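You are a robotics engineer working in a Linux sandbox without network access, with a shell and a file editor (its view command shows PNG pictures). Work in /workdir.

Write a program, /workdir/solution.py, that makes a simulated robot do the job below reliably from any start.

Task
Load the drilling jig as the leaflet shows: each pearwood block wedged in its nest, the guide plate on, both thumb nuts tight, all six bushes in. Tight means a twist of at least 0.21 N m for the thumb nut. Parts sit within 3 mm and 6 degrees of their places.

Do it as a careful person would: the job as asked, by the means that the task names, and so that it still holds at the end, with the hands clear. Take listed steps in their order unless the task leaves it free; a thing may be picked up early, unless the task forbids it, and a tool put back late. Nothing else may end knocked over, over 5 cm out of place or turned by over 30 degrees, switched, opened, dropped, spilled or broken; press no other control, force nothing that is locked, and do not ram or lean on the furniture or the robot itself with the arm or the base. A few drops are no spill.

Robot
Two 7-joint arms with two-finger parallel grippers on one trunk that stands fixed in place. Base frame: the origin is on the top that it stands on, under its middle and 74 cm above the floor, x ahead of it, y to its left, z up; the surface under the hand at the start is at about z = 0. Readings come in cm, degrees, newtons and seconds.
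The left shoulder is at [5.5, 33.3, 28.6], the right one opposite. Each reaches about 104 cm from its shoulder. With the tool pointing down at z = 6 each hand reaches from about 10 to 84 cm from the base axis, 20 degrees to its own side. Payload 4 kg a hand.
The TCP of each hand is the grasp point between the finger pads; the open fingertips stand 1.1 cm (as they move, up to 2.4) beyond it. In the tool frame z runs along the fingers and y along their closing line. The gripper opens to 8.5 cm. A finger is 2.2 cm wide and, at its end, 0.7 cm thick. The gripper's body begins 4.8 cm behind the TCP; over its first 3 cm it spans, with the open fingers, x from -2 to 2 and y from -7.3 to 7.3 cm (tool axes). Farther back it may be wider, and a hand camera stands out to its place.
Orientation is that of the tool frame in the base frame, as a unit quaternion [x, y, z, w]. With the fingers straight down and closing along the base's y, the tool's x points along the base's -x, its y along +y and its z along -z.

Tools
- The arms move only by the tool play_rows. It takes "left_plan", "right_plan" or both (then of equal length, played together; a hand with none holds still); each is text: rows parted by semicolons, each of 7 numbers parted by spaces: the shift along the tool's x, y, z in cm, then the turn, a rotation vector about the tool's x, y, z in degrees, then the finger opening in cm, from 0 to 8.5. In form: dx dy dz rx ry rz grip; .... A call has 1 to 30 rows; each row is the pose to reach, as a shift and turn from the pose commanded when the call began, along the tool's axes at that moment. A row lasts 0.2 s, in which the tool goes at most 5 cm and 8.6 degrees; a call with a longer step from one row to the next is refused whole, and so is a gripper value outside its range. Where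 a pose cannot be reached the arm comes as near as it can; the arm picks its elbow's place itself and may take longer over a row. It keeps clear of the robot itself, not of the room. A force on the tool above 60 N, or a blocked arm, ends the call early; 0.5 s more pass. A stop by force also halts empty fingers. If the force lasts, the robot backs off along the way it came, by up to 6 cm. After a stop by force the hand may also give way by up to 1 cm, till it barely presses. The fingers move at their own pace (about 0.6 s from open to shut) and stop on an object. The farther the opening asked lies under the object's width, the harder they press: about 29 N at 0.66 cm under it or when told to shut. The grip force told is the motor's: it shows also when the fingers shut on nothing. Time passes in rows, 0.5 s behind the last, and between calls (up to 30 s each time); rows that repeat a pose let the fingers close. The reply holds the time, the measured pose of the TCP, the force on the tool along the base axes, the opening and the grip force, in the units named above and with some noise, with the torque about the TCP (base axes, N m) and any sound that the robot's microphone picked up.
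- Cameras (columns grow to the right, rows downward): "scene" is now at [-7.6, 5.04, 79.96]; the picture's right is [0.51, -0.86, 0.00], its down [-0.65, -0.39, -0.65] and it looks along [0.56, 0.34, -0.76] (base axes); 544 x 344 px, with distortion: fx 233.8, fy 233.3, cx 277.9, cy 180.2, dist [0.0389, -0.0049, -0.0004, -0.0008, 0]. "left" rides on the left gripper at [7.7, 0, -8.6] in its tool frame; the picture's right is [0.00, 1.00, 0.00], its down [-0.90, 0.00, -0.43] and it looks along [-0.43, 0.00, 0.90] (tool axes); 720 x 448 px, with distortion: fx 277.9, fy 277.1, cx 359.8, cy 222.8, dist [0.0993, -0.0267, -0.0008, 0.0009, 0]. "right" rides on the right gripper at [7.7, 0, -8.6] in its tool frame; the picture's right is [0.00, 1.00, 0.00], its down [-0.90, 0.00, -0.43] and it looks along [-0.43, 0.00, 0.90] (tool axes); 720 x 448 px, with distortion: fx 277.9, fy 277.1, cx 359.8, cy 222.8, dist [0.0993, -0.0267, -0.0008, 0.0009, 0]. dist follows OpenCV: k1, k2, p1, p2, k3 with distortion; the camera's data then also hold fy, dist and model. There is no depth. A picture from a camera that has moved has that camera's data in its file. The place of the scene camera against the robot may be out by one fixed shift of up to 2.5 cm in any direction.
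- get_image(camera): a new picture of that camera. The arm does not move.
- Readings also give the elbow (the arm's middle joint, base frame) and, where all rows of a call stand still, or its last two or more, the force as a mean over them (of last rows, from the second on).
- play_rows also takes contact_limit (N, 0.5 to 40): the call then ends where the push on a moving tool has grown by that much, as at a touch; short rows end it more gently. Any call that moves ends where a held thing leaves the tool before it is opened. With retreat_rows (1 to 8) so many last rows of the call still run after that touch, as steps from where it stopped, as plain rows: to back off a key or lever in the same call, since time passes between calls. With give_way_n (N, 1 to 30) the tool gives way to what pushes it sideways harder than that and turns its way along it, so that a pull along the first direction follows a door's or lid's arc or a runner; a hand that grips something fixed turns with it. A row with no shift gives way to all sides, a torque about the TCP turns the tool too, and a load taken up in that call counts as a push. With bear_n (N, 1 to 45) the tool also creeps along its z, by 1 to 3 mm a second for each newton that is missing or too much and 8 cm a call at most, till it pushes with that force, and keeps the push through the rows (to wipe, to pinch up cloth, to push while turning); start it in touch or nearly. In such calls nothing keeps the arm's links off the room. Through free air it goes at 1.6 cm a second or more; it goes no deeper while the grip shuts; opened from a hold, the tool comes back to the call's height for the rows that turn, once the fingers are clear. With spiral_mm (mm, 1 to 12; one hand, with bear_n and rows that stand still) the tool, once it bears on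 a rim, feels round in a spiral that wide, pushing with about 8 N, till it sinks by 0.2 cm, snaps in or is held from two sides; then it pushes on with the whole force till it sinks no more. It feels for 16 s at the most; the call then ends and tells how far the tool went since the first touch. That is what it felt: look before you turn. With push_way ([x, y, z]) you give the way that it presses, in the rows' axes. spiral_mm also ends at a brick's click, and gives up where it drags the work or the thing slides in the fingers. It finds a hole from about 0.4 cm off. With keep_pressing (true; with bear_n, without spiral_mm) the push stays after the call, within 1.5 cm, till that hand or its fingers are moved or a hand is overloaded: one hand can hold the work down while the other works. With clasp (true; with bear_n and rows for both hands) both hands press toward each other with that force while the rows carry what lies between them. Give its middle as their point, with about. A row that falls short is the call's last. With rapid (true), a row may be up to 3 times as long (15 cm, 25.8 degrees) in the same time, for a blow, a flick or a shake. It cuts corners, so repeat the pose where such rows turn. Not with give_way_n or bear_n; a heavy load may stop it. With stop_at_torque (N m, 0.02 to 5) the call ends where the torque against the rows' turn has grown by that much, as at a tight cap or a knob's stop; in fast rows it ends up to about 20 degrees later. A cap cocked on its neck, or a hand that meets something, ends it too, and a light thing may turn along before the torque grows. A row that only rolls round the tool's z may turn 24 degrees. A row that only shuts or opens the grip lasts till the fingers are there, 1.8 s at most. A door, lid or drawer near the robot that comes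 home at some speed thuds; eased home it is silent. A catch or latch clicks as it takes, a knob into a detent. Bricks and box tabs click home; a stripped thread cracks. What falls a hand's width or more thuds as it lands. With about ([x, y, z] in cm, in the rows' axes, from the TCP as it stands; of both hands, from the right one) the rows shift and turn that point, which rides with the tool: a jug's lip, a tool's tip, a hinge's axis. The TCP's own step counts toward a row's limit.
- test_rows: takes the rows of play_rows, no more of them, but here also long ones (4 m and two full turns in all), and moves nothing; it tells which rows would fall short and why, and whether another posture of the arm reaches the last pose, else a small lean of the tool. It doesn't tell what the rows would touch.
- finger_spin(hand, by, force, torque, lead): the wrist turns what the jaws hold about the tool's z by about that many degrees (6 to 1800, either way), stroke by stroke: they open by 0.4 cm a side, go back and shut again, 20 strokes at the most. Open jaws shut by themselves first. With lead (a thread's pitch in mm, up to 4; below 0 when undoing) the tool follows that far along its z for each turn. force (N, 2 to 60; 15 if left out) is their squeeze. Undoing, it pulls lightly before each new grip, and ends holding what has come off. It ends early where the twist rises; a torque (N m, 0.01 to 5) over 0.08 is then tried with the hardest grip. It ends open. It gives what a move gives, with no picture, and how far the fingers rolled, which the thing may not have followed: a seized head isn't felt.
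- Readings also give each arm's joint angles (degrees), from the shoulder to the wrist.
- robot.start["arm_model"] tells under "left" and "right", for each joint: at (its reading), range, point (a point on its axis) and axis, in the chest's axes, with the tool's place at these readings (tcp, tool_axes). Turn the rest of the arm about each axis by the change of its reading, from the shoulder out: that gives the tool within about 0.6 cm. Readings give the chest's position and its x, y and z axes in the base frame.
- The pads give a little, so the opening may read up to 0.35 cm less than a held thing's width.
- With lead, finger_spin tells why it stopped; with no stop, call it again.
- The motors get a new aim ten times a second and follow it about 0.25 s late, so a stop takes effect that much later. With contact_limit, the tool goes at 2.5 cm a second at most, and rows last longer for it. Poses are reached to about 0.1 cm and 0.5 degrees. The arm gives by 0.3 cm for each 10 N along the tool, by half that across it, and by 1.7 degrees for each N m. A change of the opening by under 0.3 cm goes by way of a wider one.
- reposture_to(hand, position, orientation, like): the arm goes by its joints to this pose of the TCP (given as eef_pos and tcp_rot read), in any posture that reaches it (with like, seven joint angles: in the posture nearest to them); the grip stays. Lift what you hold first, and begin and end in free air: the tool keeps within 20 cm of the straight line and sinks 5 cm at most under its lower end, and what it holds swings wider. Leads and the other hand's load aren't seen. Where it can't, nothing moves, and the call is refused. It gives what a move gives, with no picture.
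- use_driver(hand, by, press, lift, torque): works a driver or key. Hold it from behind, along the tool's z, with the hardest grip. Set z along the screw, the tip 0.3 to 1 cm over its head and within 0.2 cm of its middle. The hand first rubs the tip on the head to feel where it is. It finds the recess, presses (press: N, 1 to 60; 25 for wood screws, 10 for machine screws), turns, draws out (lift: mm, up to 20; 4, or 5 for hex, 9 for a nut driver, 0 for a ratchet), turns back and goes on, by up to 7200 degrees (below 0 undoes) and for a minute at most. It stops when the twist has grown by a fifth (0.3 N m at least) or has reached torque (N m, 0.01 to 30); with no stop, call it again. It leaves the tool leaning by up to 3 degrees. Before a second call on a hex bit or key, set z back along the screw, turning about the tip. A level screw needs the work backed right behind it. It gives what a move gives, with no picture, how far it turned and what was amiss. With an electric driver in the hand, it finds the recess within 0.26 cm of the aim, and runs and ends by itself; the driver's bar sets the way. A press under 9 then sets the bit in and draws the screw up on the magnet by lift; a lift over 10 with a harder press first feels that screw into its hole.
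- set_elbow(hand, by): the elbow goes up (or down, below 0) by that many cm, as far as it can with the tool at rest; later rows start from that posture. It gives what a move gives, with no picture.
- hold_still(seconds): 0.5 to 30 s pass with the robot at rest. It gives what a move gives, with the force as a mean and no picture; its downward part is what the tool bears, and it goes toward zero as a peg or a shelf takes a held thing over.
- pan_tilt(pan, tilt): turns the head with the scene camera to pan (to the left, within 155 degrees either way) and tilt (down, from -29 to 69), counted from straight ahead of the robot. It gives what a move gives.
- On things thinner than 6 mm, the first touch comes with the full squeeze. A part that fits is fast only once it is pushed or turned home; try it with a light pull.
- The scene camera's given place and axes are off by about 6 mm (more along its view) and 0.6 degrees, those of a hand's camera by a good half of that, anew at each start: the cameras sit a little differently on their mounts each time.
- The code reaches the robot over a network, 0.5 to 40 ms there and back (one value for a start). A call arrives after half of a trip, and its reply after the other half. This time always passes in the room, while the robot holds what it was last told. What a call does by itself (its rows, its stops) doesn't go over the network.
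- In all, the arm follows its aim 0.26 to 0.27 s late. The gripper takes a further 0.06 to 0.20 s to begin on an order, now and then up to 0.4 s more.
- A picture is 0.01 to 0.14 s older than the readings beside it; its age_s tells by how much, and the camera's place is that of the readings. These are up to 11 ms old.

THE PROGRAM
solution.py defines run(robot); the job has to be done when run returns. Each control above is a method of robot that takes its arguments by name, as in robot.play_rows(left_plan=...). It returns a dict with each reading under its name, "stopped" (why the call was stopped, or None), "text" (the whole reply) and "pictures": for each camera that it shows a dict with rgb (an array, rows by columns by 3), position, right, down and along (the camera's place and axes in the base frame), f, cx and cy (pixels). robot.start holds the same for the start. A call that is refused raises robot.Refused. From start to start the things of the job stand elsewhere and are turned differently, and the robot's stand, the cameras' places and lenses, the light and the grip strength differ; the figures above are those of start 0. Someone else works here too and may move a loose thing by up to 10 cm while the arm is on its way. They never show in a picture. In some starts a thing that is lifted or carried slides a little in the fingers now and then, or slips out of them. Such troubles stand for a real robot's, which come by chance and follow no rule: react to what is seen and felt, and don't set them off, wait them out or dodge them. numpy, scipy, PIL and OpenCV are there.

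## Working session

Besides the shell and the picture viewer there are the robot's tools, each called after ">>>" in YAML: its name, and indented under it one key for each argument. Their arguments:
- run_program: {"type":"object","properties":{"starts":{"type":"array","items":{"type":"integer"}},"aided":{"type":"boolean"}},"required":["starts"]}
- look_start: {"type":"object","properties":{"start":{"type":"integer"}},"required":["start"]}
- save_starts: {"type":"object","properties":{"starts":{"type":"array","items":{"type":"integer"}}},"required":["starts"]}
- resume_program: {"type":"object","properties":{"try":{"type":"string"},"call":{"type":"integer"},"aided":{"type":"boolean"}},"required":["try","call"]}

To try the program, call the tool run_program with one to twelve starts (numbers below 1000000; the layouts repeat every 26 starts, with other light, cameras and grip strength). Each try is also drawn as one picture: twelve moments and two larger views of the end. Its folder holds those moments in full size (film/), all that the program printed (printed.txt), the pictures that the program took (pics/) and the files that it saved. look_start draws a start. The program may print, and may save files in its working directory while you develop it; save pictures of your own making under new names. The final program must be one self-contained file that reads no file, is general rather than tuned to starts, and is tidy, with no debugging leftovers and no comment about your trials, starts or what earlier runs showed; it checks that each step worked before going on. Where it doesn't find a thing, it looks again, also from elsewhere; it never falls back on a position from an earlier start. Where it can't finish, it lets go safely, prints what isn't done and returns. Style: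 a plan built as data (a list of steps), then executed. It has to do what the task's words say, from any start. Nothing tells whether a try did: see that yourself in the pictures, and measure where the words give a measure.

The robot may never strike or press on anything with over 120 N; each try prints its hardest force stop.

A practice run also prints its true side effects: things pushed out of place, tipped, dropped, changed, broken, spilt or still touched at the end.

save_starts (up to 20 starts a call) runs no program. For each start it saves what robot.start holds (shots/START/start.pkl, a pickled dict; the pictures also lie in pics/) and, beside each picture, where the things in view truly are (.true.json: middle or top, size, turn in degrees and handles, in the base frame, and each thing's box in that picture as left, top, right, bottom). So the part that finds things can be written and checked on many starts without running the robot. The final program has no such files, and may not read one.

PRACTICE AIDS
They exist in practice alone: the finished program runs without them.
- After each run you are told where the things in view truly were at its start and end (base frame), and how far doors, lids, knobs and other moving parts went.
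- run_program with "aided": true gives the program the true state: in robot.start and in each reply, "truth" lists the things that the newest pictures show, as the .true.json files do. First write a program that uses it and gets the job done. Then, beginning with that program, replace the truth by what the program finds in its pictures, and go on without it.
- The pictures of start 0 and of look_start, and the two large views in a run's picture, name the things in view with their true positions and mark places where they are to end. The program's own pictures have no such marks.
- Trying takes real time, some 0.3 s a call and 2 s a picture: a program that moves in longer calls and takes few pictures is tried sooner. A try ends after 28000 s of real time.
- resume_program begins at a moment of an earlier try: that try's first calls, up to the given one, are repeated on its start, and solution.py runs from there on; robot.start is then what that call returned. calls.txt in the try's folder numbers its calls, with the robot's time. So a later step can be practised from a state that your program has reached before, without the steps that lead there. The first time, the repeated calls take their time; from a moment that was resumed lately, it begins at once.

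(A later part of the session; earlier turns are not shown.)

```bash
cd /workdir; cat src/c_fit.py src/d_find.py
```

```text
# ---------------------------------------------------------------- pictures and edge fitting

def sample(image, uv):
    """The image's values at an array of pixel positions."""
    flat = uv.reshape(-1, 2).astype(np.float32)
    n = len(flat)
    flat = np.pad(flat, ((0, -n % 512 if n else 512), (0, 0))).reshape(-1, 512, 2)
    values = cv2.remap(image, flat, None, cv2.INTER_LINEAR, borderMode=cv2.BORDER_REPLICATE)
    return values.reshape(-1, *image.shape[2:])[:n].reshape(uv.shape[:-1] + image.shape[2:])


def gradients(rgb):
    """The edges' size (relative change per pixel) and twice the angle of their normal."""
    dx, dy = (cv2.Scharr(rgb, cv2.CV_32F, *order, scale=1 / 32) for order in ((1, 0), (0, 1)))
    a, b = (dx * dx - dy * dy).mean(2), (2 * dx * dy).mean(2)
    return np.hypot(a, b) ** 0.5 / (rgb.mean(2) + 75), np.arctan2(b, a)


class Camera:
    """What all pictures of the hand camera share: its place on the hand and the bench's colour in it."""

    def __init__(self):
        self.error = np.zeros(6)
        self.bench = np.full(3, 150.0)

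    def mount(self):
        return MOUNT @ nudged(np.eye(4), self.error)


class View:
    def __init__(self, picture, opening, camera):
        self.camera = camera
        self.rgb = cv2.GaussianBlur(picture['rgb'].astype(np.float32), (0, 0), 0.6)
        u, _, vt = np.linalg.svd(np.array([picture['right'], picture['down'], picture['along']], float).T)
        self.tool = pose(u @ vt, picture['position']) @ inverse(MOUNT)
        self.focal = np.array([picture['f'], picture.get('fy', picture['f'])])
        self.centre = np.array([picture['cx'], picture['cy']])
        self.dist = np.array(picture.get('dist', np.zeros(5)), float)
        self.size = np.array(self.rgb.shape[1::-1])
        self.hand = Thing('hand', self.tool, hand_shape(opening, with_camera=False))
        self.strengths = {}
        self.update()

    @cached_property
    def clear(self):
        """One where the hand does not cover the picture."""
        mask = np.zeros(self.rgb.shape[:2], np.uint8)
        mask[3:-3, 3:-3] = 1
        lattice = np.array(list(itertools.product((-1, 0, 1), repeat=3)))
        for box in self.hand.shape.boxes:
            uv = self.project(carry(self.tool, box[:3] + lattice * (box[3:] + 0.2)))
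            cv2.fillConvexPoly(mask, cv2.convexHull(np.round(uv).astype(np.int32)), 0)
        return mask.astype(np.float32)

    def strength(self, shrink):
        """How near each pixel of the shrunk picture is to an edge, for eight directions of the edge's normal."""
        if shrink not in self.strengths:
            size, direction = gradients(cv2.resize(self.rgb, tuple(self.size // shrink), interpolation=cv2.INTER_AREA))
            size = size * (size > 0.75 * cv2.dilate(size, np.ones((2, 2))))
            distinct, maps = size ** 2 / (size ** 2 + 0.02 ** 2), []
            for k in range(8):
                match = (distinct * np.maximum(np.cos(direction - k * np.pi / 4), 0) ** 2).astype(np.float32)
                maps.append(cv2.GaussianBlur(0.5 * match + 0.5 * cv2.dilate(match, np.ones((3, 3))), (0, 0), 0.6))
            self.strengths[shrink] = (255 * np.array(maps)).astype(np.uint8)
        return self.strengths[shrink]

    def update(self):
        self.T = self.tool @ self.camera.mount()
        self.eye = self.T[:3, 3]

    def in_tool_frame(self):
        """Makes the tool's frame the picture's frame of reference."""
        self.tool = self.hand.T = np.eye(4)
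        self.update()
        return self

    def project(self, points):
        """Pixel positions; points far outside the field of view land outside the picture."""
        q = (points - self.eye) @ self.T[:3, :3]
        depth = np.maximum(q[..., 2], 1e-3)
        x, y = q[..., 0] / depth, q[..., 1] / depth
        k1, k2, p1, p2, k3 = self.dist
        rr = np.minimum(x * x + y * y, 2.4)
        gain = 1 + rr * (k1 + rr * (k2 + rr * k3))
        xy = np.clip(x * y, -2, 2)
        u = x * gain + 2 * p1 * xy + p2 * (rr + 2 * np.minimum(x * x, 2.4))
        v = y * gain + 2 * p2 * xy + p1 * (rr + 2 * np.minimum(y * y, 2.4))
        return np.clip(np.stack([u, v], -1), -9, 9) * self.focal + self.centre

    def inside(self, uv, border=4):
        return ((uv > border) & (uv < self.size - 1 - border)).all(-1)

    def sees(self, points, things=(), in_hand=False):
        """Which points are in the picture and hidden neither by the hand nor by the things."""
        uv = self.project(points)
        seen = self.inside(uv) if in_hand else sample(self.clear, uv) > 0.99
        for thing, grow in [(self.hand, -0.06)] * in_hand + [(t, -0.02) for t in things]:
            if seen.any():
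                seen[seen] = ~thing.hides(points[seen], self.eye, grow)
        return seen

    def edges(self, thing, others=(), in_hand=False):
        """The thing's visible edge points and tangents, in its own frame."""
        points, tangents = thing.shape.outline(carry(inverse(thing.T), self.eye))
        placed = carry(thing.T, points)
        seen = self.sees(placed, [thing, *others], in_hand)
        seen &= np.abs((unit(placed - self.eye) * (tangents @ thing.T[:3, :3].T)).sum(1)) < 0.97
        return points[seen], tangents[seen]

    def normals(self, points, tangents):
        uv = self.project(points)
        along = unit(self.project(points + 0.02 * tangents) - uv)
        return uv, along[..., ::-1] * (-1, 1)

    def find_edges(self, uv, normal, window):
        """Looks along each normal for an edge: its offset in pixels and how distinct it is (0 to 1)."""
        offsets = np.arange(-window - 1.5, window + 1.51, 0.5)
        line = uv[:, None] + offsets[:, None] * normal[:, None]
        along = normal[:, None, ::-1] * (-1, 1)
        strip = [sample(self.rgb, line + k * along) for k in (-1, 0, 1)]
        profile = sum(strip) / 3
        level = 1.5 + 0.02 * profile.mean(2)[:, 1:-1]
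        across = np.sqrt(((profile[:, 2:] - profile[:, :-2]) ** 2).mean(2)) / level
        lengthwise = np.sqrt(((strip[2] - strip[0])[:, 1:-1] ** 2).mean(2)) / (2 * level)
        before, here, after = across[:, :-2], across[:, 1:-1], across[:, 2:]
        offsets = offsets[2:-2]
        clear = np.maximum(here - 1.2 * lengthwise[:, 1:-1], 0)
        merit = (here >= before) * (here > after) * np.sqrt(clear) * np.exp(-0.8 * (offsets / window) ** 2)
        pick = np.arange(len(uv)), merit.argmax(1)
        bend = np.minimum(before[pick] - 2 * here[pick] + after[pick], -1e-6)
        offset = offsets[pick[1]] + np.clip(0.25 * (before[pick] - after[pick]) / bend, -0.3, 0.3)
        return offset, (merit[pick] > 0) * clear[pick] ** 2 / (clear[pick] ** 2 + 1)


FREE = np.array([0.1, 0.1, 0.1, 1, 1, 1])          # weights that hold a pose to its first guess
FIXED = np.full(6, 1e9)
ON_BENCH = np.array([0.1, 0.1, 1e7, 1e9, 1e9, 1])
HELD = np.array([30, 300, 300, 3e3, 300, 3e3])
MOUNT_WEIGHT = np.array([10, 10, 10, 3e4, 3e4, 3e4])


def fit(thing, views, others=(), windows=(5, 3, 2, 1.5), hold=FREE, in_hand=False, calibrate=False):
    """Moves the thing (and, to calibrate, the camera's mount) till its edges lie on the pictures' edges.

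    Sets and returns the share of its visible edges that the pictures bear out."""
    moved = np.zeros(6)
    thing.score = thing.seen = 0
    for stage, window in enumerate(windows):
        if stage in (0, len(windows) // 2):
            edges = [view.edges(thing, others, in_hand) for view in views]
        matches = []
        for view, (points, tangents) in zip(views, edges):
            if len(points) > 3:
                uv, normal = view.normals(carry(thing.T, points), tangents @ thing.T[:3, :3].T)
                offset, weight = view.find_edges(uv, normal, window)
                matches.append((view, points, uv + offset[:, None] * normal, normal, weight))
        if not matches:
            return 0
        weight = np.concatenate([m[4] for m in matches])
        for _ in range(3):
            rows, misses = [], []
            for view, points, target, normal, _ in matches:
                placed = carry(thing.T, points)
                q = (placed - view.eye) @ view.T[:3, :3]
                g = np.c_[normal, -(normal * q[:, :2]).sum(1) / q[:, 2]] * (view.focal[0] / q[:, 2:])
                gw = g @ view.T[:3, :3].T
                rows.append(np.c_[gw, np.cross(placed - thing.at, gw), -g, -np.cross(q, g)])
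                misses.append(((target - view.project(placed)) * normal).sum(1))
            n = 12 if calibrate else 6
            J, miss = np.vstack(rows)[:, :n], np.concatenate(misses)
            w = weight / (1 + (miss / (0.35 * window)) ** 2)
            prior = np.r_[hold, MOUNT_WEIGHT][:n]
            offset = np.r_[moved, views[0].camera.error][:n]
            step = np.linalg.solve(J.T @ (J * w[:, None]) + np.diag(prior), J.T @ (w * miss) - prior * offset)
            thing.T = nudged(thing.T, step)
            moved += step[:6]
            if calibrate:
                views[0].camera.error += step[6:]
                for view in views:
                    view.update()
    thing.seen = len(miss)
    thing.score = float(np.mean(weight * np.exp(-0.5 * (miss / 0.8) ** 2)))
    return thing.score


# ---------------------------------------------------------------- finding things

# For each part: log(green/red), log(blue/green) and log brightness against the bench, and their spreads.
COLOURS = {
    'block': ((-0.49, -0.53, -0.4), (0.11, 0.17, 0.9)),
    'wedge': ((0.40, 0.47, -0.6), (0.16, 0.15, 0.9)),
    'nut': ((-0.24, -0.88, -0.3), (0.16, 0.32, 0.9)),
    'large bush': ((0.04, 0.08, -1.0), (0.10, 0.11, 0.5)),
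    'small bush': ((0.01, 0.02, -0.2), (0.10, 0.13, 0.9)),
}
OUTLINES = {'block': (1.2, 3.4), 'wedge': (0.4, 2.4), 'nut': (0.8, 1.8),
            'large bush': (1.0, 2.0), 'small bush': (0.6, 1.3)}    # how far from its middle a part's outline runs


def tints(rgb, camera):
    r, g, b = np.moveaxis(np.log((rgb + 4) / (camera.bench + 4).astype(np.float32)), -1, 0)
    return g - r, b - g, (r + g + b) / 3


def colour_match(kind, tint):
    return np.exp(-0.5 * sum(((value - middle) / spread) ** 2 for value, middle, spread in zip(tint, *COLOURS[kind])))


class Grid:
    """A rectangular patch of the bench, in square cells."""

    def __init__(self, low, high, cell):
        self.low, self.cell = np.array(low[:2], float), cell
        self.shape = tuple(np.ceil((np.array(high[:2]) - self.low) / cell).astype(int))

    def place(self, i, j, z):
        return np.stack(np.broadcast_arrays(self.low[0] + i * self.cell, self.low[1] + j * self.cell, z), -1)

    def points(self, z):
        return self.place(*np.indices(self.shape), z)

    def index(self, points):
        ij = np.clip(np.rint((points[..., :2] - self.low) / self.cell), 0, np.array(self.shape) - 1).astype(int)
        return ij[..., 0], ij[..., 1]


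class Overview:
    """Pictures laid flat over the bench, so that they can be compared at any height."""
    PLANE = 1.2

    def __init__(self, views, low, high, kinds):
        self.views, self.grid, self.kinds = views, Grid(low, high, 0.2), list(kinds)
        points = self.grid.points(self.PLANE)
        self.flats = [self.flatten(view, points) for view in views]

    def flatten(self, view, points):
        uv = view.project(points)
        rgb = sample(cv2.GaussianBlur(view.rgb, (0, 0), 0.7), uv)
        weight = cv2.erode(sample(view.clear, uv), np.ones((3, 3))) * (25 / np.linalg.norm(points - view.eye, axis=2)) ** 2
        size, direction = gradients(rgb)
        size = np.maximum(size - 0.6 * cv2.GaussianBlur(size, (0, 0), 3), 0)
        distinct = size ** 2 / (size ** 2 + 0.02 ** 2)
        tint = tints(rgb, view.camera)
        solid = (cv2.morphologyEx((distinct > 0.4).astype(np.uint8), cv2.MORPH_CLOSE, np.ones((4, 4))) > 0)
        solid |= (np.hypot(*tint[:2]) > 0.2) | (tint[2] < -1.2)
        _, patch = cv2.connectedComponents((~solid).astype(np.uint8), connectivity=4)
        solid |= np.bincount(patch.ravel())[patch] * self.grid.cell ** 2 < 20
        layers = [np.ones_like(size), solid, distinct * np.cos(direction), distinct * np.sin(direction)]
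        facing = [distinct * np.maximum(np.cos(direction - k * np.pi / 2), 0) for k in range(4)]
        for kind in self.kinds:
            near, far = np.array(OUTLINES[kind]) / self.grid.cell
            enclosed, n = 0, int(far) + 1
            for k in range(8):
                ray, way = np.zeros((2 * n + 1, 2 * n + 1), np.uint8), turn(EZ, 45 * k)[:2, 0]
                cv2.line(ray, *(tuple(np.rint(n + r * way).astype(int)) for r in (near, far)), 1)
                enclosed = enclosed + np.sqrt(cv2.dilate(facing[k % 4], ray, borderValue=0)) / 8
            colour = cv2.GaussianBlur(colour_match(kind, tint), (0, 0), 0.25 * (near + far) / 1.5)
            layers.append(colour * enclosed ** (4 if 'bush' in kind else 1))
        return (np.dstack(layers) * weight[..., None]).astype(np.float16)

    def at(self, z):
        """Averages over the pictures, at height z: not bench, edge direction (two layers), and a layer for each kind."""
        total = 0
        for view, flat in zip(self.views, self.flats):
            scale = (view.eye[2] - self.PLANE) / max(view.eye[2] - z, 1)
            i, j = (1 - scale) * (view.eye[:2] - self.grid.low) / self.grid.cell
            total = total + cv2.warpAffine(flat.astype(np.float32), np.array([[scale, 0, j], [0, scale, i]]),
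                                           flat.shape[1::-1], flags=cv2.INTER_LINEAR | cv2.WARP_INVERSE_MAP)
        return total[..., 1:] / (total[..., :1] + 0.03)

    def peaks(self, scores, count, apart):
        """The best cells of a stack of score maps that lie apart from each other, as (score, layer, i, j)."""
        best, found = scores.max(0), []
        for _ in range(count):
            i, j = np.unravel_index(best.argmax(), best.shape)
            found.append((best[i, j], scores[:, i, j].argmax(), i, j))
            cv2.circle(best, (int(j), int(i)), round(apart), -1, -1)
        return found

    def large_things(self, kind, count, z=0.0, turned=90):
        """Likely poses of a level thing, from the match of its level edges at each turn."""
        shape = SHAPES[kind]
        level = (np.abs(shape.tangents[:, 2]) < 0.01) & (shape.points[:, 2] >= 0)
        points, tangents = shape.points[level], shape.tangents[level]
        heights = np.round(points[:, 2], 1)
        cell, rows, columns = 2 * self.grid.cell, self.grid.shape[0] // 2, self.grid.shape[1] // 2
        size = [fft.next_fast_len(n + int(shape.radius / cell)) for n in (rows, columns)]
        fields = {}
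        for height in np.unique(heights):
            field = cv2.GaussianBlur(self.at(z + height)[..., 1:3], (0, 0), 1.2)[::2, ::2]
            fields[height] = fft.fft2(field[..., 0] + 1j * field[..., 1], size)
        yaws = np.arange(-turned, turned, min(60 / shape.radius ** 1.2, 10))
        scores = np.zeros((len(yaws), rows, columns), np.float32)
        for k, yaw in enumerate(yaws):
            R, product = turn(EZ, yaw), 0
            ij, along = np.rint(points @ R.T / cell).astype(int), tangents @ R.T
            for height, field in fields.items():
                pattern, m = np.zeros(size, np.complex64), heights == height
                np.add.at(pattern, (ij[m, 0], ij[m, 1]), (along[m, 0] - 1j * along[m, 1]) ** 2)
                product = product + field * fft.fft2(pattern).conj()
            scores[k] = fft.ifft2(product).real[:rows, :columns] / len(points)
        return [Thing(kind, pose(turn(EZ, yaws[k]), self.grid.place(2 * i, 2 * j, z)))
                for _, k, i, j in self.peaks(scores, count, 1.5 / cell)]

    def spots(self, heights, count):
        """For each kind, the places where a part of that kind may have its middle."""
        layers = np.array([self.at(z)[..., 3:] for z in heights])
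        return {kind: [(score, self.grid.place(i, j, heights[k]))
                       for score, k, i, j in self.peaks(layers[..., n], count, 0.8 * OUTLINES[kind][1] / self.grid.cell + 2)]
                for n, kind in enumerate(self.kinds)}


def attitudes(kind, resting):
    """The ways a part may be turned: those in which it rests on a level top, or else those in which it leans."""
    if kind == 'block':
        tilts = [(EX, 0, 90), (EX, 90, 180)] if resting else [(EX, 22, 360), (EX, 45, 360), (EX, 68, 360)]
    elif kind == 'wedge':
        tilts = ([(EY, 0, 180), (EY, 90, 360), (EX, 90, 360), (EY, 180, 180)] if resting else
                 [(axis, tilt, 360) for axis in (EX, EY) for tilt in (25, 60, 120, 155)])
    else:
        tilts = ([(EX, 0, 1), (EX, 90, 360), (EX, 180, 1)] if resting else
                 [(EX, tilt, 360) for tilt in (20, 42, 66, 114, 138, 160)])
    step = (15 if resting else 20) if kind in ('block', 'wedge') else 30
    return [turn(EZ, yaw) @ turn(axis, tilt) for axis, tilt, period in tilts for yaw in range(0, period, step)]


def best_views(at, views, others, count=4):
    """The nearest pictures that show a place."""
    probes = at + np.array([(0.8, 0, 0.4), (-0.8, 0, 0.4), (0, 0.8, 0.4), (0, -0.8, 0.4)])
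    shares = [view.sees(probes, others).mean() for view in views]
    order = np.argsort([np.linalg.norm(view.eye - at) / (share + 0.01) for view, share in zip(views, shares)])
    return [views[k] for k in order[:count] if shares[k] > 0.3]


def match(kind, at, turns, views, others, levels):
    """Tries each turn of a part at all places near `at`; returns the parts so placed, best first."""
    steps = np.arange(-1, 1.01, 0.2)
    places = at + np.stack(np.meshgrid(steps, steps, np.arange(-1.2, 1.21, 0.2)), -1).reshape(-1, 3)
    tables = []
    for view in views:
        shrink = 2 if np.linalg.norm(view.eye - at) < 19 else 1
        strength = view.strength(shrink)
        moves = np.rint((view.project(places) - view.project(at)) / shrink).astype(np.int32)
        moves, which = np.unique(moves[:, 1] * strength.shape[2] + moves[:, 0], return_inverse=True)
        tables.append((view, shrink, strength, moves, which))
    parts = []
    for R in turns:
        part, total, count = Thing(kind, pose(R, at)), np.zeros(len(places)), 20
        for view, shrink, strength, moves, which in tables:
            points, tangents = view.edges(part, others)
            uv, normal = view.normals(carry(part.T, points[::2]), tangents[::2] @ R.T)
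            u, v = np.rint((uv.T + 0.5) / shrink - 0.5).astype(np.int32)
            k = np.rint(np.arctan2(normal[:, 1], normal[:, 0]) * 8 / np.pi).astype(np.int32) % 8
            cells = (k * strength.shape[1] + v) * strength.shape[2] + u
            total += strength.take(moves[:, None] + cells, mode='clip').sum(1)[which] / 255
            count += len(cells)
        bottom = places[:, 2] - part.shape.depth(R)
        total *= (bottom > -0.3) * np.where(np.abs(bottom[:, None] - levels).min(1) < 0.21, 1, 0.8)
        part.T, part.score = pose(R, places[total.argmax()]), total.max() / count
        parts.append(part)
    return sorted(parts, key=lambda part: -part.score)


def colour_share(part, views, others):
    """How well the pictures show the part's colour where it is thought to be."""
    points = carry(part.T, 0.75 * part.shape.skin[::7])
    values = [colour_match(part.kind, tints(sample(view.rgb, view.project(points[view.sees(points, others)])), view.camera))
              for view in views]
    return np.concatenate(values).sum() / (1 + sum(map(len, values)))


def in_the_way(at, views, things):
    """The things that may hide something near a place."""
    probes = at + np.array(list(itertools.product((-2, 0, 2), (-2, 0, 2), (-1, 1))), float)
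    return [thing for thing in things if any(thing.hides(probes, view.eye, 0.8).any() for view in views)]


def weigh(part, views, others, hold=FREE):
    """Fits the part, and weighs the fit by its colour and by the amount of evidence."""
    fit(part, views, others, (3, 2, 1.5), hold)
    part.score *= colour_share(part, views, others) ** 0.4 * part.seen / (part.seen + 25)
    return part


def rate(part, views, others, hold=FREE):
    """Fits a loose part, and also weighs whether it could lie so."""
    skin = weigh(part, views, others, hold).skin()[::2]
    gaps = np.min([skin[:, 2]] + [thing.distance(skin) for thing in others], axis=0)
    sunk = np.mean(gaps < (-0.6 if part.kind == 'nut' else -0.25))
    afloat = np.clip(gaps[skin[:, 2] < skin[:, 2].min() + 0.4].min() - 0.2, 0, 0.6)
    part.score *= np.exp(-4 * sunk - 0.7 * afloat)
    return part


def levels_near(kind, at, things):
    """The heights on which a part near `at` may rest; a nut's boss may sit in a hole."""
    levels = [0.0]
    for thing in things:
        skin = thing.skin()
        heights, counts = np.unique(skin[np.linalg.norm((skin - at)[:, :2], axis=1) < 1.3, 2].round(2), return_counts=True)
        levels += list(heights[counts > 14])
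    return np.array(levels + [level - 0.5 for level in levels[1:] if kind == 'nut'])


def identify(kind, at, views, things, thorough=False):
    """The pose of a part near `at` that suits the pictures best, or None if they do not show the place."""
    views = best_views(at, views, things)
    if not views:
        return None
    others = in_the_way(at, views, things)
    levels = levels_near(kind, at, others)
    guesses = match(kind, at, attitudes(kind, True), views, others, levels)[:3]
    if thorough:
        guesses += match(kind, at, attitudes(kind, False), views, others, levels)[:4]
    best = max((rate(part, views, others) for part in guesses), key=lambda part: part.score)
    if thorough and kind != 'block':
        reverse = rate(Thing(kind, best.T @ pose(turn(EY, 180))), views, others)
        best = max(best, reverse, key=lambda part: part.score)
    return levelled(best, views, others, levels)


def held_pose(kind, held, view):
    """How a part lies between the fingers; it may have slid along the pads or turned about the closing line."""
    part = Thing(kind, held)
    fit(part, [view], (), (4, 3, 2, 1.5), HELD, in_hand=True)
    return held


def levelled(part, views, others, levels):
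    """The part put flat on what it stands on, if it is nearly so and the pictures agree."""
    R = part.T[:3, :3]
    up = min(RESTS[part.kind], key=lambda up: angle(R @ up, EZ))
    if angle(R @ up, EZ) > 12:
        return part
    R = swing(R @ up, EZ) @ R
    heights = np.r_[levels + part.shape.depth(R), part.at[2]]
    z = heights[(np.abs(heights - part.at[2]) + np.r_[0 * levels, 0.25]).argmin()]
    flat = rate(Thing(part.kind, pose(R, (*part.at[:2], z))), views, others, hold=ON_BENCH)
    return flat if flat.score > 0.88 * part.score else part
```

```bash
cd /workdir; cat src/e_arm.py src/f_bench.py src/g_grasp.py
```

```text
# ---------------------------------------------------------------- the arm

DOWN = np.diag([-1.0, 1.0, -1.0])
WRIST = 31.0                 # from the TCP back to the wrist's centre
WRIST_RANGE = (26.0, 68.0)   # how far from the shoulder the wrist may be
WRIST_AHEAD = 57.0           # how far ahead it may be, short of the wall
ROLL_RANGE = 140.0           # how far the camera may be turned from facing away from the shoulder


class Mishap(Exception):
    """Something did not go as expected; the step is taken up again from what can be seen."""


def tool_axes(outward, lean, roll):
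    """Fingers down, swung by `lean` toward the bearing `outward`, with the camera `roll` from that bearing."""
    return turn(EZ, outward) @ turn(EY, -lean) @ turn(EZ, roll + 180) @ DOWN


def lean_of(T):
    return np.degrees(np.arccos(np.clip(-T[..., 2, 2], -1, 1)))


def lean_cost(lean):
    return 0.35 * lean / 60 + 0.4 * (lean / 60) ** 4


def between(A, B, shift=4.5, degrees=8.0):
    """Evenly spaced poses from A (left out) to B."""
    spin = rotvec(A[:3, :3].T @ B[:3, :3])
    n = int(max(np.linalg.norm(B[:3, 3] - A[:3, 3]) / shift, np.linalg.norm(spin) / degrees) + 0.999) or 1
    return [pose(A[:3, :3] @ cv2.Rodrigues(np.radians(spin) * i / n)[0], A[:3, 3] + (B[:3, 3] - A[:3, 3]) * i / n)
            for i in range(1, n + 1)]


class Arm:
    """One arm, moved in absolute poses."""

    def __init__(self, robot, side):
        self.robot, self.side, self.camera = robot, side, Camera()
        self.foot = np.array([*robot.start['arm_model'][side]['point'][0][:2], 0.0])
        self.shoulder = self.foot + robot.start['chest position'][2] * EZ
        self.bias, self.grip, self.shunned = np.zeros(3), 8.5, []
        self.read(robot.start)
        self.bias = View(robot.start['pictures'][side], self.opening, self.camera).tool[:3, 3] - self.T[:3, 3]
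        self.read(robot.start)

    def read(self, reply):
        self.reply = reply
        self.T = pose(Rotation.from_quat(reply[self.side + '_tcp_rot']).as_matrix(),
                      np.array(reply[self.side + '_eef_pos']) + self.bias)
        self.opening = reply[self.side + '_opening']

    def comfort(self, poses):
        """For an array of poses: zero where the arm is at ease, less toward its limits and -inf beyond them."""
        x, z, at = poses[:, :3, 0], poses[:, :3, 2], poses[:, :3, 3]
        wrist = at - WRIST * z - self.shoulder
        span = np.linalg.norm(wrist, axis=1)
        facing = x + z * x[:, 2:] / (1.000001 - z[:, 2:])
        roll = wrap(bearing(facing.T) - bearing(wrist.T))
        fine = (span > WRIST_RANGE[0]) & (span < WRIST_RANGE[1]) & (wrist[:, 0] + self.shoulder[0] < WRIST_AHEAD)
        fine &= (np.abs(roll) < ROLL_RANGE) & (np.hypot(*wrist.T[:2]) > 15)
        for T in self.shunned:
            alike = np.einsum('nij,ij->n', poses[:, :3, :3], T[:3, :3]) > 1 + 2 * np.cos(np.radians(12))
            fine &= ~alike | (np.linalg.norm(at - T[:3, 3], axis=1) > 2.5)
        return np.where(fine, -0.15 * (roll / ROLL_RANGE) ** 2 - lean_cost(lean_of(poses)), -np.inf)

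    def polar(self, T):
        """The pose as the arm takes it: the wrist's bearing and distance, height, two tilts and roll."""
        wrist = T[:3, 3] - WRIST * T[:3, 2] - self.foot
        local = turn(EZ, -bearing(wrist)) @ T[:3, :3]
        tilt = swing(-EZ, local[:, 2])
        return np.array([bearing(wrist), np.hypot(*wrist[:2]), T[2, 3], *rotvec(tilt)[:2], bearing(tilt.T @ local[:, 0])])

    def unpolar(self, q):
        R = turn(EZ, q[0]) @ cv2.Rodrigues(np.radians([q[3], q[4], 0]))[0] @ tool_axes(0, 0, q[5])
        at = self.foot + q[1] * turn(EZ, q[0])[:, 0] + WRIST * R[:, 2]
        return pose(R, (at[0], at[1], q[2]))

    def arc(self, A, B):
        """Poses from A to B (both included) that lead round the arm's foot and keep the wrist unwound."""
        a, b = self.polar(A), self.polar(B)
        n = 2 + int(np.linalg.norm((b - a) / (4, 4, 4, 6, 6, 7)))
        return [self.unpolar(q) for q in np.linspace(a, b, n)]

    def rows(self, poses):
        steps = [inverse(self.T) @ T for T in poses]
        text = '; '.join(' '.join('%.3f' % v for v in (*T[:3, 3], *rotvec(T[:3, :3]), self.grip)) for T in steps)
        return {self.side + '_plan': text}

    def reaches(self, path):
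        """Asks the robot whether it can follow the path; if not, its end is shunned from now on."""
        picks = np.unique(np.linspace(0, len(path) - 1, 24).round().astype(int))
        try:
            fine = 'fall short' not in self.robot.test_rows(**self.rows([path[k] for k in picks]))['text']
        except self.robot.Refused:
            fine = False
        if not fine:
            self.shunned.append(path[-1])
        return fine

    def play(self, poses, **options):
        """Plays the poses; returns why the robot stopped early, if it did."""
        todo = list(poses)
        while todo:
            rows = [self.T]
            while todo and len(rows) <= 30:
                rows += between(rows[-1], todo.pop(0), 4.9, 8.5)
            todo = rows[31:] + todo
            try:
                self.read(self.robot.play_rows(**self.rows(rows[1:31]), **options))
            except self.robot.Refused as refusal:
                raise Mishap(f'a move was refused: {refusal}')
            if self.reply['stopped']:
                return self.reply['stopped']
        return None

    def move(self, T, step=4.5, **options):
        return self.play(between(self.T, T, step), **options)

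        self.grip = float(np.clip(opening, 0, 8.5))
        self.play([self.T])

    def settle(self, T, within=0.035, degrees=0.25, tries=6):
        """Trims the pose until the readings agree with T."""
        for _ in range(tries):
            if np.linalg.norm((T - self.T)[:3, 3] * (1, 1, 0.4)) < within and apart(T, self.T)[1] < degrees:
                break
            self.move(T, 1.0)

    def press(self, force, **options):
        """Bears straight down with that force."""
        self.play([self.T] * 4, bear_n=force, push_way=[float(v) for v in -self.T[2, :3]], **options)

    def spin(self, degrees, lead, torque):
        """Turns what the fingers hold; tells whether the twist reached the torque."""
        try:
            self.read(self.robot.finger_spin(hand=self.side, by=degrees, force=20, torque=torque, lead=lead))
        except self.robot.Refused as refusal:
            raise Mishap(f'the turn was refused: {refusal}')
        self.grip = self.opening
        return 'rose to the torque' in self.reply['text']

    def look(self):
        view = View(self.robot.get_image(camera=self.side)['pictures'][self.side], self.opening, self.camera)
        self.T = view.tool
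        return view


# ---------------------------------------------------------------- what is known of the bench

BENCH_LOW, BENCH_HIGH = np.array([-2.0, -14.0]), np.array([72.0, 110.0])
FLOOR_PLAN = Grid(BENCH_LOW, BENCH_HIGH, 0.1)
TIP_POINTS = [(x, y, z) for y, z, xs in ((0, 0, (-1.1, 0, 1.1)), (0.9, 0, (-1.1, 0, 1.1)), (1.5, -0.55, (-0.8, 0.8)))
              for x in xs]


def disc(cells):
    return cv2.getStructuringElement(cv2.MORPH_ELLIPSE, (2 * cells + 1, 2 * cells + 1))


def height_map(things, grid):
    heights = np.zeros(grid.shape, np.float32)
    pieces = [carry(thing.T, corners) for thing in things for corners in thing.shape.corners]
    for piece in sorted(pieces, key=lambda piece: piece[:, 2].max()):
        outline = np.rint((piece[:, 1::-1] - grid.low[::-1]) / grid.cell * 16).astype(np.int32)
        cv2.fillConvexPoly(heights, cv2.convexHull(outline), float(piece[:, 2].max()), shift=4)
    return heights


class Terrain:
    """The heights of all that stands on the bench, widened by a row of margins."""
    MARGINS = np.array([0, 0.1, 0.2, 0.3, 0.5, 1.0, 2.0])

    def __init__(self, things, clutter):
        layers = [np.maximum(height_map(things, FLOOR_PLAN), clutter)]
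        for step in np.diff(self.MARGINS):
            kernel = np.ones((3, 3)) if len(layers) == 2 else disc(round(step / FLOOR_PLAN.cell))
            layers.append(cv2.dilate(layers[-1], kernel.astype(np.uint8)))
        self.heights = np.dstack(layers)

    def gaps(self, T, points):
        """For each margin, how far the points stand above the terrain."""
        placed = carry(T, points)
        return (placed[:, 2:] - self.heights[FLOOR_PLAN.index(placed)]).min(0)

    def room(self, T, opening, gap):
        """How far the hand could stray sideways on its way straight down to T; below zero if it cannot get there."""
        return np.r_[-1, self.MARGINS][np.sum(self.gaps(T, hand_skin(round(opening, 1))) >= gap)]

    def tip_room(self, poses, widths):
        """The same for the fingertips alone, in many poses at once."""
        tips = np.array([(x, side, side * y, z) for x, y, z in TIP_POINTS for side in (-1, 1)])
        local = np.stack(np.broadcast_arrays(tips[:, 0], tips[:, 1] * widths[:, None] / 2 + tips[:, 2],
                                             tips[:, 3] + fingertip(widths)[:, None]), 2)
        placed = local @ poses[:, :3, :3].transpose(0, 2, 1) + poses[:, None, :3, 3]
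        gaps = (placed[..., 2:].astype(np.float32) - self.heights[FLOOR_PLAN.index(placed)]).min(1)
        return np.r_[-1, self.MARGINS][np.sum(gaps >= 0.12, axis=1)]

    def safe_height(self, T, points):
        """The height of the tool from which on the points pass over everything, also over a part that has strayed."""
        return T[2, 3] + max(1.6 - self.gaps(T, points)[-1], 5.5 - T[2, 3] - (points @ T[2, :3]).min())


class Bench:
    def __init__(self, foot):
        self.foot = Thing('foot', pose(t=foot))
        self.jig, self.fixtures, self.parts, self.refuted = None, [self.foot], [], []
        self.clutter = np.zeros(FLOOR_PLAN.shape, np.float32)

    def things(self, *but):
        return [thing for thing in self.fixtures + self.parts if thing not in but]

    def loose(self, kind=None):
        return [part for part in self.parts if part.place is None and kind in (None, part.kind)]

    def terrain(self, *but, also=()):
        return Terrain(self.things(*but) + list(also), self.clutter)

    def best_fits(self, overview, kind, count, z=0.0, turned=90):
        guesses = overview.large_things(kind, count, z, turned)
        for guess in guesses:
            fit(guess, overview.views, self.fixtures, (5, 3, 2), ON_BENCH)
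            guess.score *= guess.seen / (guess.seen + len(guess.shape.points))
        return sorted((guess for guess in guesses if guess.score > 0.2), key=lambda guess: -guess.score)

    def find_jig(self, views):
        jig = Overview(views, BENCH_LOW, BENCH_HIGH, []).large_things('jig', 1)[0]
        if fit(jig, views, (), (8, 6, 4, 3, 2, 1.5, 1.5), ON_BENCH, calibrate=True) < 0.25:
            raise Mishap('the jig is not to be seen')
        self.jig, self.fixtures = jig, [self.foot, jig]

    def find_fixtures(self, overview):
        for kind, count, turned in (('leaflet', 2, 30), ('nut board', 1, 90), ('slot board', 1, 90)):
            for guess in self.best_fits(overview, kind, 8, turned=turned):
                if count and not np.any(height_map([guess], overview.grid) * height_map(self.fixtures, overview.grid)):
                    self.fixtures.append(guess)
                    count -= 1

    def find_plate(self, overview):
        guesses = [guess for z in (1.7, 0.5) for guess in self.best_fits(overview, 'plate', 2, z)]
        return sorted(guesses, key=lambda guess: -guess.score)[:1]

    def taken(self, at, found):
        """Whether a place lies within something known or behind a leaflet, or has been looked at in vain."""
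        for thing in self.things() + found:
            if thing.kind == 'leaflet':
                x, y, _ = carry(inverse(thing.T), at)
                if x > 0 and abs(y) < 21:
                    return True
            elif thing.distance(at[None])[0] < (-0.4 if thing in self.fixtures else 0.3):
                return True
        return any(np.linalg.norm(at - place) < 1 for place in self.refuted)

    def find_parts(self, kind, spots, views, count):
        """Up to so many new parts of a kind among the spots, best first."""
        found, kept, looks = [], [], 0
        for _, at in spots:
            if looks < 2 * count + 4 and not self.taken(at, found):
                looks += 1
                found += filter(None, [identify(kind, at, views, self.things())])
        for part in sorted(found, key=lambda part: -part.score):
            core = carry(part.T, 0.6 * part.shape.skin)
            if part.score > 0.12 and all(other.distance(core).min() > 0 for other in kept + self.parts):
                kept.append(part)
        return kept[:count]

    def find_clutter(self, overview):
        """Takes whatever else stands on the bench as a height map."""
        grid = overview.grid
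        known = cv2.dilate(height_map(self.things(), grid), disc(3)) > 0
        shaded = [thing for thing in self.things() if thing.kind in ('jig', 'plate', 'foot')]
        known |= cv2.dilate(height_map(shaded, grid), disc(15)) > 0
        heights = np.zeros(grid.shape, np.float32)
        for z in (1, 2, 3):
            solid = ((overview.at(z)[..., 0] > 0.8) & ~known).astype(np.uint8)
            _, patch = cv2.connectedComponents(cv2.morphologyEx(solid, cv2.MORPH_OPEN, disc(3)))
            heights[(patch > 0) & (np.bincount(patch.ravel())[patch] * grid.cell ** 2 > 7)] = z + 1.2
        self.clutter = heights[grid.index(FLOOR_PLAN.points(0))]

    def take_stock(self, views):
        overview = Overview(views, BENCH_LOW, BENCH_HIGH, KIT)
        self.find_fixtures(overview)
        self.parts = self.find_plate(overview)
        self.fixtures += [Thing('stand', plate.T) for plate in self.parts if plate.at[2] > 1.2]
        for kind, spots in overview.spots([1.2, 2.0, 2.8], 60).items():
            self.parts += self.find_parts(kind, spots, views, KIT[kind])
        self.find_clutter(overview)

    def free_spots(self, part, count=3):
        """Open places on the bench, within easy reach and not far from the part."""
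        grid = Grid(BENCH_LOW, BENCH_HIGH, 0.5)
        points = grid.points(0)
        busy = np.maximum(height_map(self.things(part), grid), self.clutter[FLOOR_PLAN.index(points)]) > 0
        for place in self.refuted:
            busy[grid.index(place)] = True
        free = ndimage.distance_transform_edt(~busy) * grid.cell
        reach = np.linalg.norm(points - self.foot.at, axis=2)
        merit = np.minimum(free, 7) - 0.05 * np.linalg.norm(points - part.at, axis=2) - 0.05 * np.abs(reach - 42)
        merit[(reach < 29) | (reach > 58) | (points[..., 0] < 10) | (points[..., 0] > 55) | (points[..., 1] < 10)] = -9
        spots = []
        for _ in range(count):
            spots.append(points[np.unravel_index(merit.argmax(), merit.shape)])
            merit[np.linalg.norm(points - spots[-1], axis=2) < 10] = -9
        return spots


# ---------------------------------------------------------------- choosing a grip

PAD_HALF, PAD_LENGTH = 0.95, 3.5    # the part of a finger's pad that can be counted on
RELEASE = 0.5                       # how far the fingers open to let go


@dataclass
class Targets:
    """Poses in which a part may be put down, and how the hand may stand there."""
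    poses: np.ndarray
    costs: np.ndarray
    lean: float = 62
    gap: float = 0.12
    off_axis: float = np.inf
    across: tuple = (0, 0, 0)    # the direction along which the fingers had best close, as long as that is worth


@dataclass
class Grip:
    held: np.ndarray     # the part's pose in the tool's frame
    width: float
    opening: float       # on the way down to the part
    target: np.ndarray   # where the part is to go


def square_up(part):
    """Spins a round part about its axis so that its x lies level."""
    z = part.T[:3, 2]
    x = unit(np.cross(EZ, z) if abs(z[2]) < 0.998 else np.cross(EY, z))
    part.T = pose(np.c_[x, np.cross(z, x), z], part.at)


def gripping_faces(part):
    """For each direction in which the fingers can close on a part: its width, the points that a pad may meet
    and the length or area that each of them stands for. All in the part's frame."""
    if part.kind in ROUND:
        _, _, z, radius, half = part.shape.rods[0]
        line = np.outer(z + half * np.arange(-0.95, 1, 0.1), EZ)
        return [(turn(EZ, yaw)[:, 0], 2 * radius, line, half / 10) for yaw in range(0, 180, 15)]
    middle, half = part.shape.boxes[0].reshape(2, 3)
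    faces = []
    for k in {'block': (0, 1, 2), 'wedge': (0, 1), 'plate': (0,)}[part.kind]:
        steps = [[0] if n == k else np.arange(0.06 - min(h, 4), min(h, 4), 0.125) for n, h in enumerate(half)]
        faces.append((np.eye(3)[k], 2 * half[k], middle + np.stack(np.meshgrid(*steps), -1).reshape(-1, 3), 0.125 ** 2))
    return faces


def hand_poses(part):
    """The poses in which the hand can hold a part as it lies, their merits and the widths between the pads."""
    R_part, poses, merits, widths = part.T[:3, :3], [], [], []
    for axis, width, contact, share in gripping_faces(part):
        closing = R_part @ axis
        if abs(closing[2]) > (0.15 if part.kind in ROUND else 0.4):
            continue
        down = unit(closing * closing[2] - EZ)
        own = R_part @ (EZ if axis[2] == 0 else EX)
        aligned = wrap(np.degrees(np.arctan2(np.cross(down, own) @ closing, down @ own)), 10)
        for sign, tilt in itertools.product((1, -1), aligned + np.arange(-60, 61, 10)):
            z = turn(closing, tilt) @ down
            R = np.c_[np.cross(sign * closing, z), sign * closing, z]
            across, _, along = (contact @ R_part.T @ R).T
            offset, depth = (a.reshape(-1, 1) for a in np.meshgrid(np.arange(-1.8, 1.81, 0.3),
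                                                                   along.min() + np.arange(0.5, 3, 0.15)))
            covered = (np.abs(across - offset) < PAD_HALF) & (along < depth - 0.1) & (along > depth - PAD_LENGTH)
            count = covered.sum(1)
            hold = count * share / 1.1 if part.kind in ROUND else np.sqrt(count * share) / 1.4
            centre = covered @ np.c_[across, along] / np.maximum(count, 1)[:, None]
            overhang = np.abs(centre @ (R[:, ::2].T @ np.cross(closing, EZ)))
            merit = (np.minimum(hold, 1) - 0.2 * np.abs(centre[:, 0] - offset[:, 0]) - 0.02 * (depth[:, 0] - along.min())
                     - (0.3 if part.kind == 'plate' else 0.05) * overhang)
            keep = hold > 0.45
            hands = np.tile(pose(R), (keep.sum(), 1, 1))
            hands[:, :3, 3] = part.at + offset[keep] * R[:, 0] + (depth[keep] - fingertip(width)) * z
            poses.append(hands), merits.append(merit[keep]), widths.append(np.full(keep.sum(), width))
    if not poses:
        return np.zeros((0, 4, 4)), np.zeros(0), np.zeros(0)
    return np.concatenate(poses), np.concatenate(merits), np.concatenate(widths)


def tightness(room):
    """What it costs when the fingers have only so much room."""
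    return np.where(room < 0, np.inf, np.interp(room, (0, 0.1, 0.2, 0.3, 0.5), (1.0, 0.55, 0.25, 0.12, 0)))


def way_in(terrain, hand, width):
    """The opening with which the hand best comes down round a part, and the room that it then has on either side."""
    best = (-1, width)
    for slack in (0.6, 0.35, 0.2):
        if slack > best[0]:
            best = max(best, (min(slack, terrain.room(hand, width + 2 * slack, 0.12)), width + 2 * slack))
    return min(best[0], terrain.room(hand, width, 0.12)), best[1]


def best_target(arm, terrain, held, width, targets, beat=-np.inf):
    """The target that suits the hand best with the part held so: its merit (at most zero) and its pose."""
    hands = targets.poses @ inverse(held)
    fine = (lean_of(hands) < targets.lean) & (np.abs(hands[:, 2, 1]) < 0.1) & (abs(held[0, 3]) < targets.off_axis)
    hands, poses, best = hands[fine], targets.poses[fine], None
    merits = arm.comfort(hands) - targets.costs[fine]
    merits += np.abs(hands[:, :3, 1] @ targets.across) - np.linalg.norm(targets.across)
    for k in np.argsort(-merits):
        if merits[k] <= beat:
            break
        merit = merits[k] - 0.5 * tightness(terrain.room(hands[k], width + RELEASE, targets.gap))
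        if merit > beat:
            beat, best = merit + 0.02, poses[k]
    return beat, best


def choose_grip(arm, terrain, part, targets, least_room):
    """The best way to take a part from where it lies to one of the targets, or None."""
    if part.kind in ROUND:
        square_up(part)
    hands, merits, widths = hand_poses(part)
    merits = merits + arm.comfort(hands)
    ups = np.unique(targets.poses[:, 2, :3].round(3), axis=0) @ part.T[:3, :3].T
    lean = np.degrees(np.arccos(np.clip(-hands[:, :3, 2] @ ups.T, -1, 1)))
    lean = np.where(np.abs(hands[:, :3, 1] @ ups.T) < 0.1, lean, 180).min(1, initial=180)
    keep = np.isfinite(merits) & (lean < targets.lean)
    hands, merits, widths, lean = hands[keep], merits[keep], widths[keep], lean[keep]
    room = terrain.tip_room(hands, widths)
    bounds = np.where(room >= least_room, merits - lean_cost(lean) - tightness(room), -np.inf)
    beat, best, outcomes = -np.inf, None, {}
    for k in np.argsort(-bounds):
        if bounds[k] <= beat + 0.04:
            break
        held = inverse(hands[k]) @ part.T
        key = ((held[:3, 2:] if part.kind in ROUND else held).round(2) + 0.0).tobytes()
        if merits[k] + outcomes.get(key, 0) <= beat:
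            continue
        room, opening = way_in(terrain, hands[k], widths[k])
        merit = merits[k] - tightness(room)
        if room >= least_room and merit + outcomes.get(key, 0) > beat:
            outcomes[key], target = best_target(arm, terrain, held, widths[k], targets, beat - merit)
            if target is not None:
                beat, best = merit + outcomes[key], Grip(held, widths[k], opening, target)
    return best


def resting_targets(part, spots, ups):
    """The part set on the bench with one of these directions up; where the fingers are in the way, just above it."""
    poses, costs = [], []
    for up in ups:
        R = swing(up, EZ)
        z = part.shape.depth(R)
        stands = part.kind != 'block' and up[2] > 0.9
        for (n, spot), yaw, fall in itertools.product(enumerate(spots), range(0, 360, 30), [0] if stands else [0, 0.3, 0.6]):
            poses.append(pose(turn(EZ, yaw) @ R, spot + (z + fall) * EZ))
            costs.append(0.05 * n + 0.6 * fall)
    return Targets(np.array(poses), np.array(costs))
```

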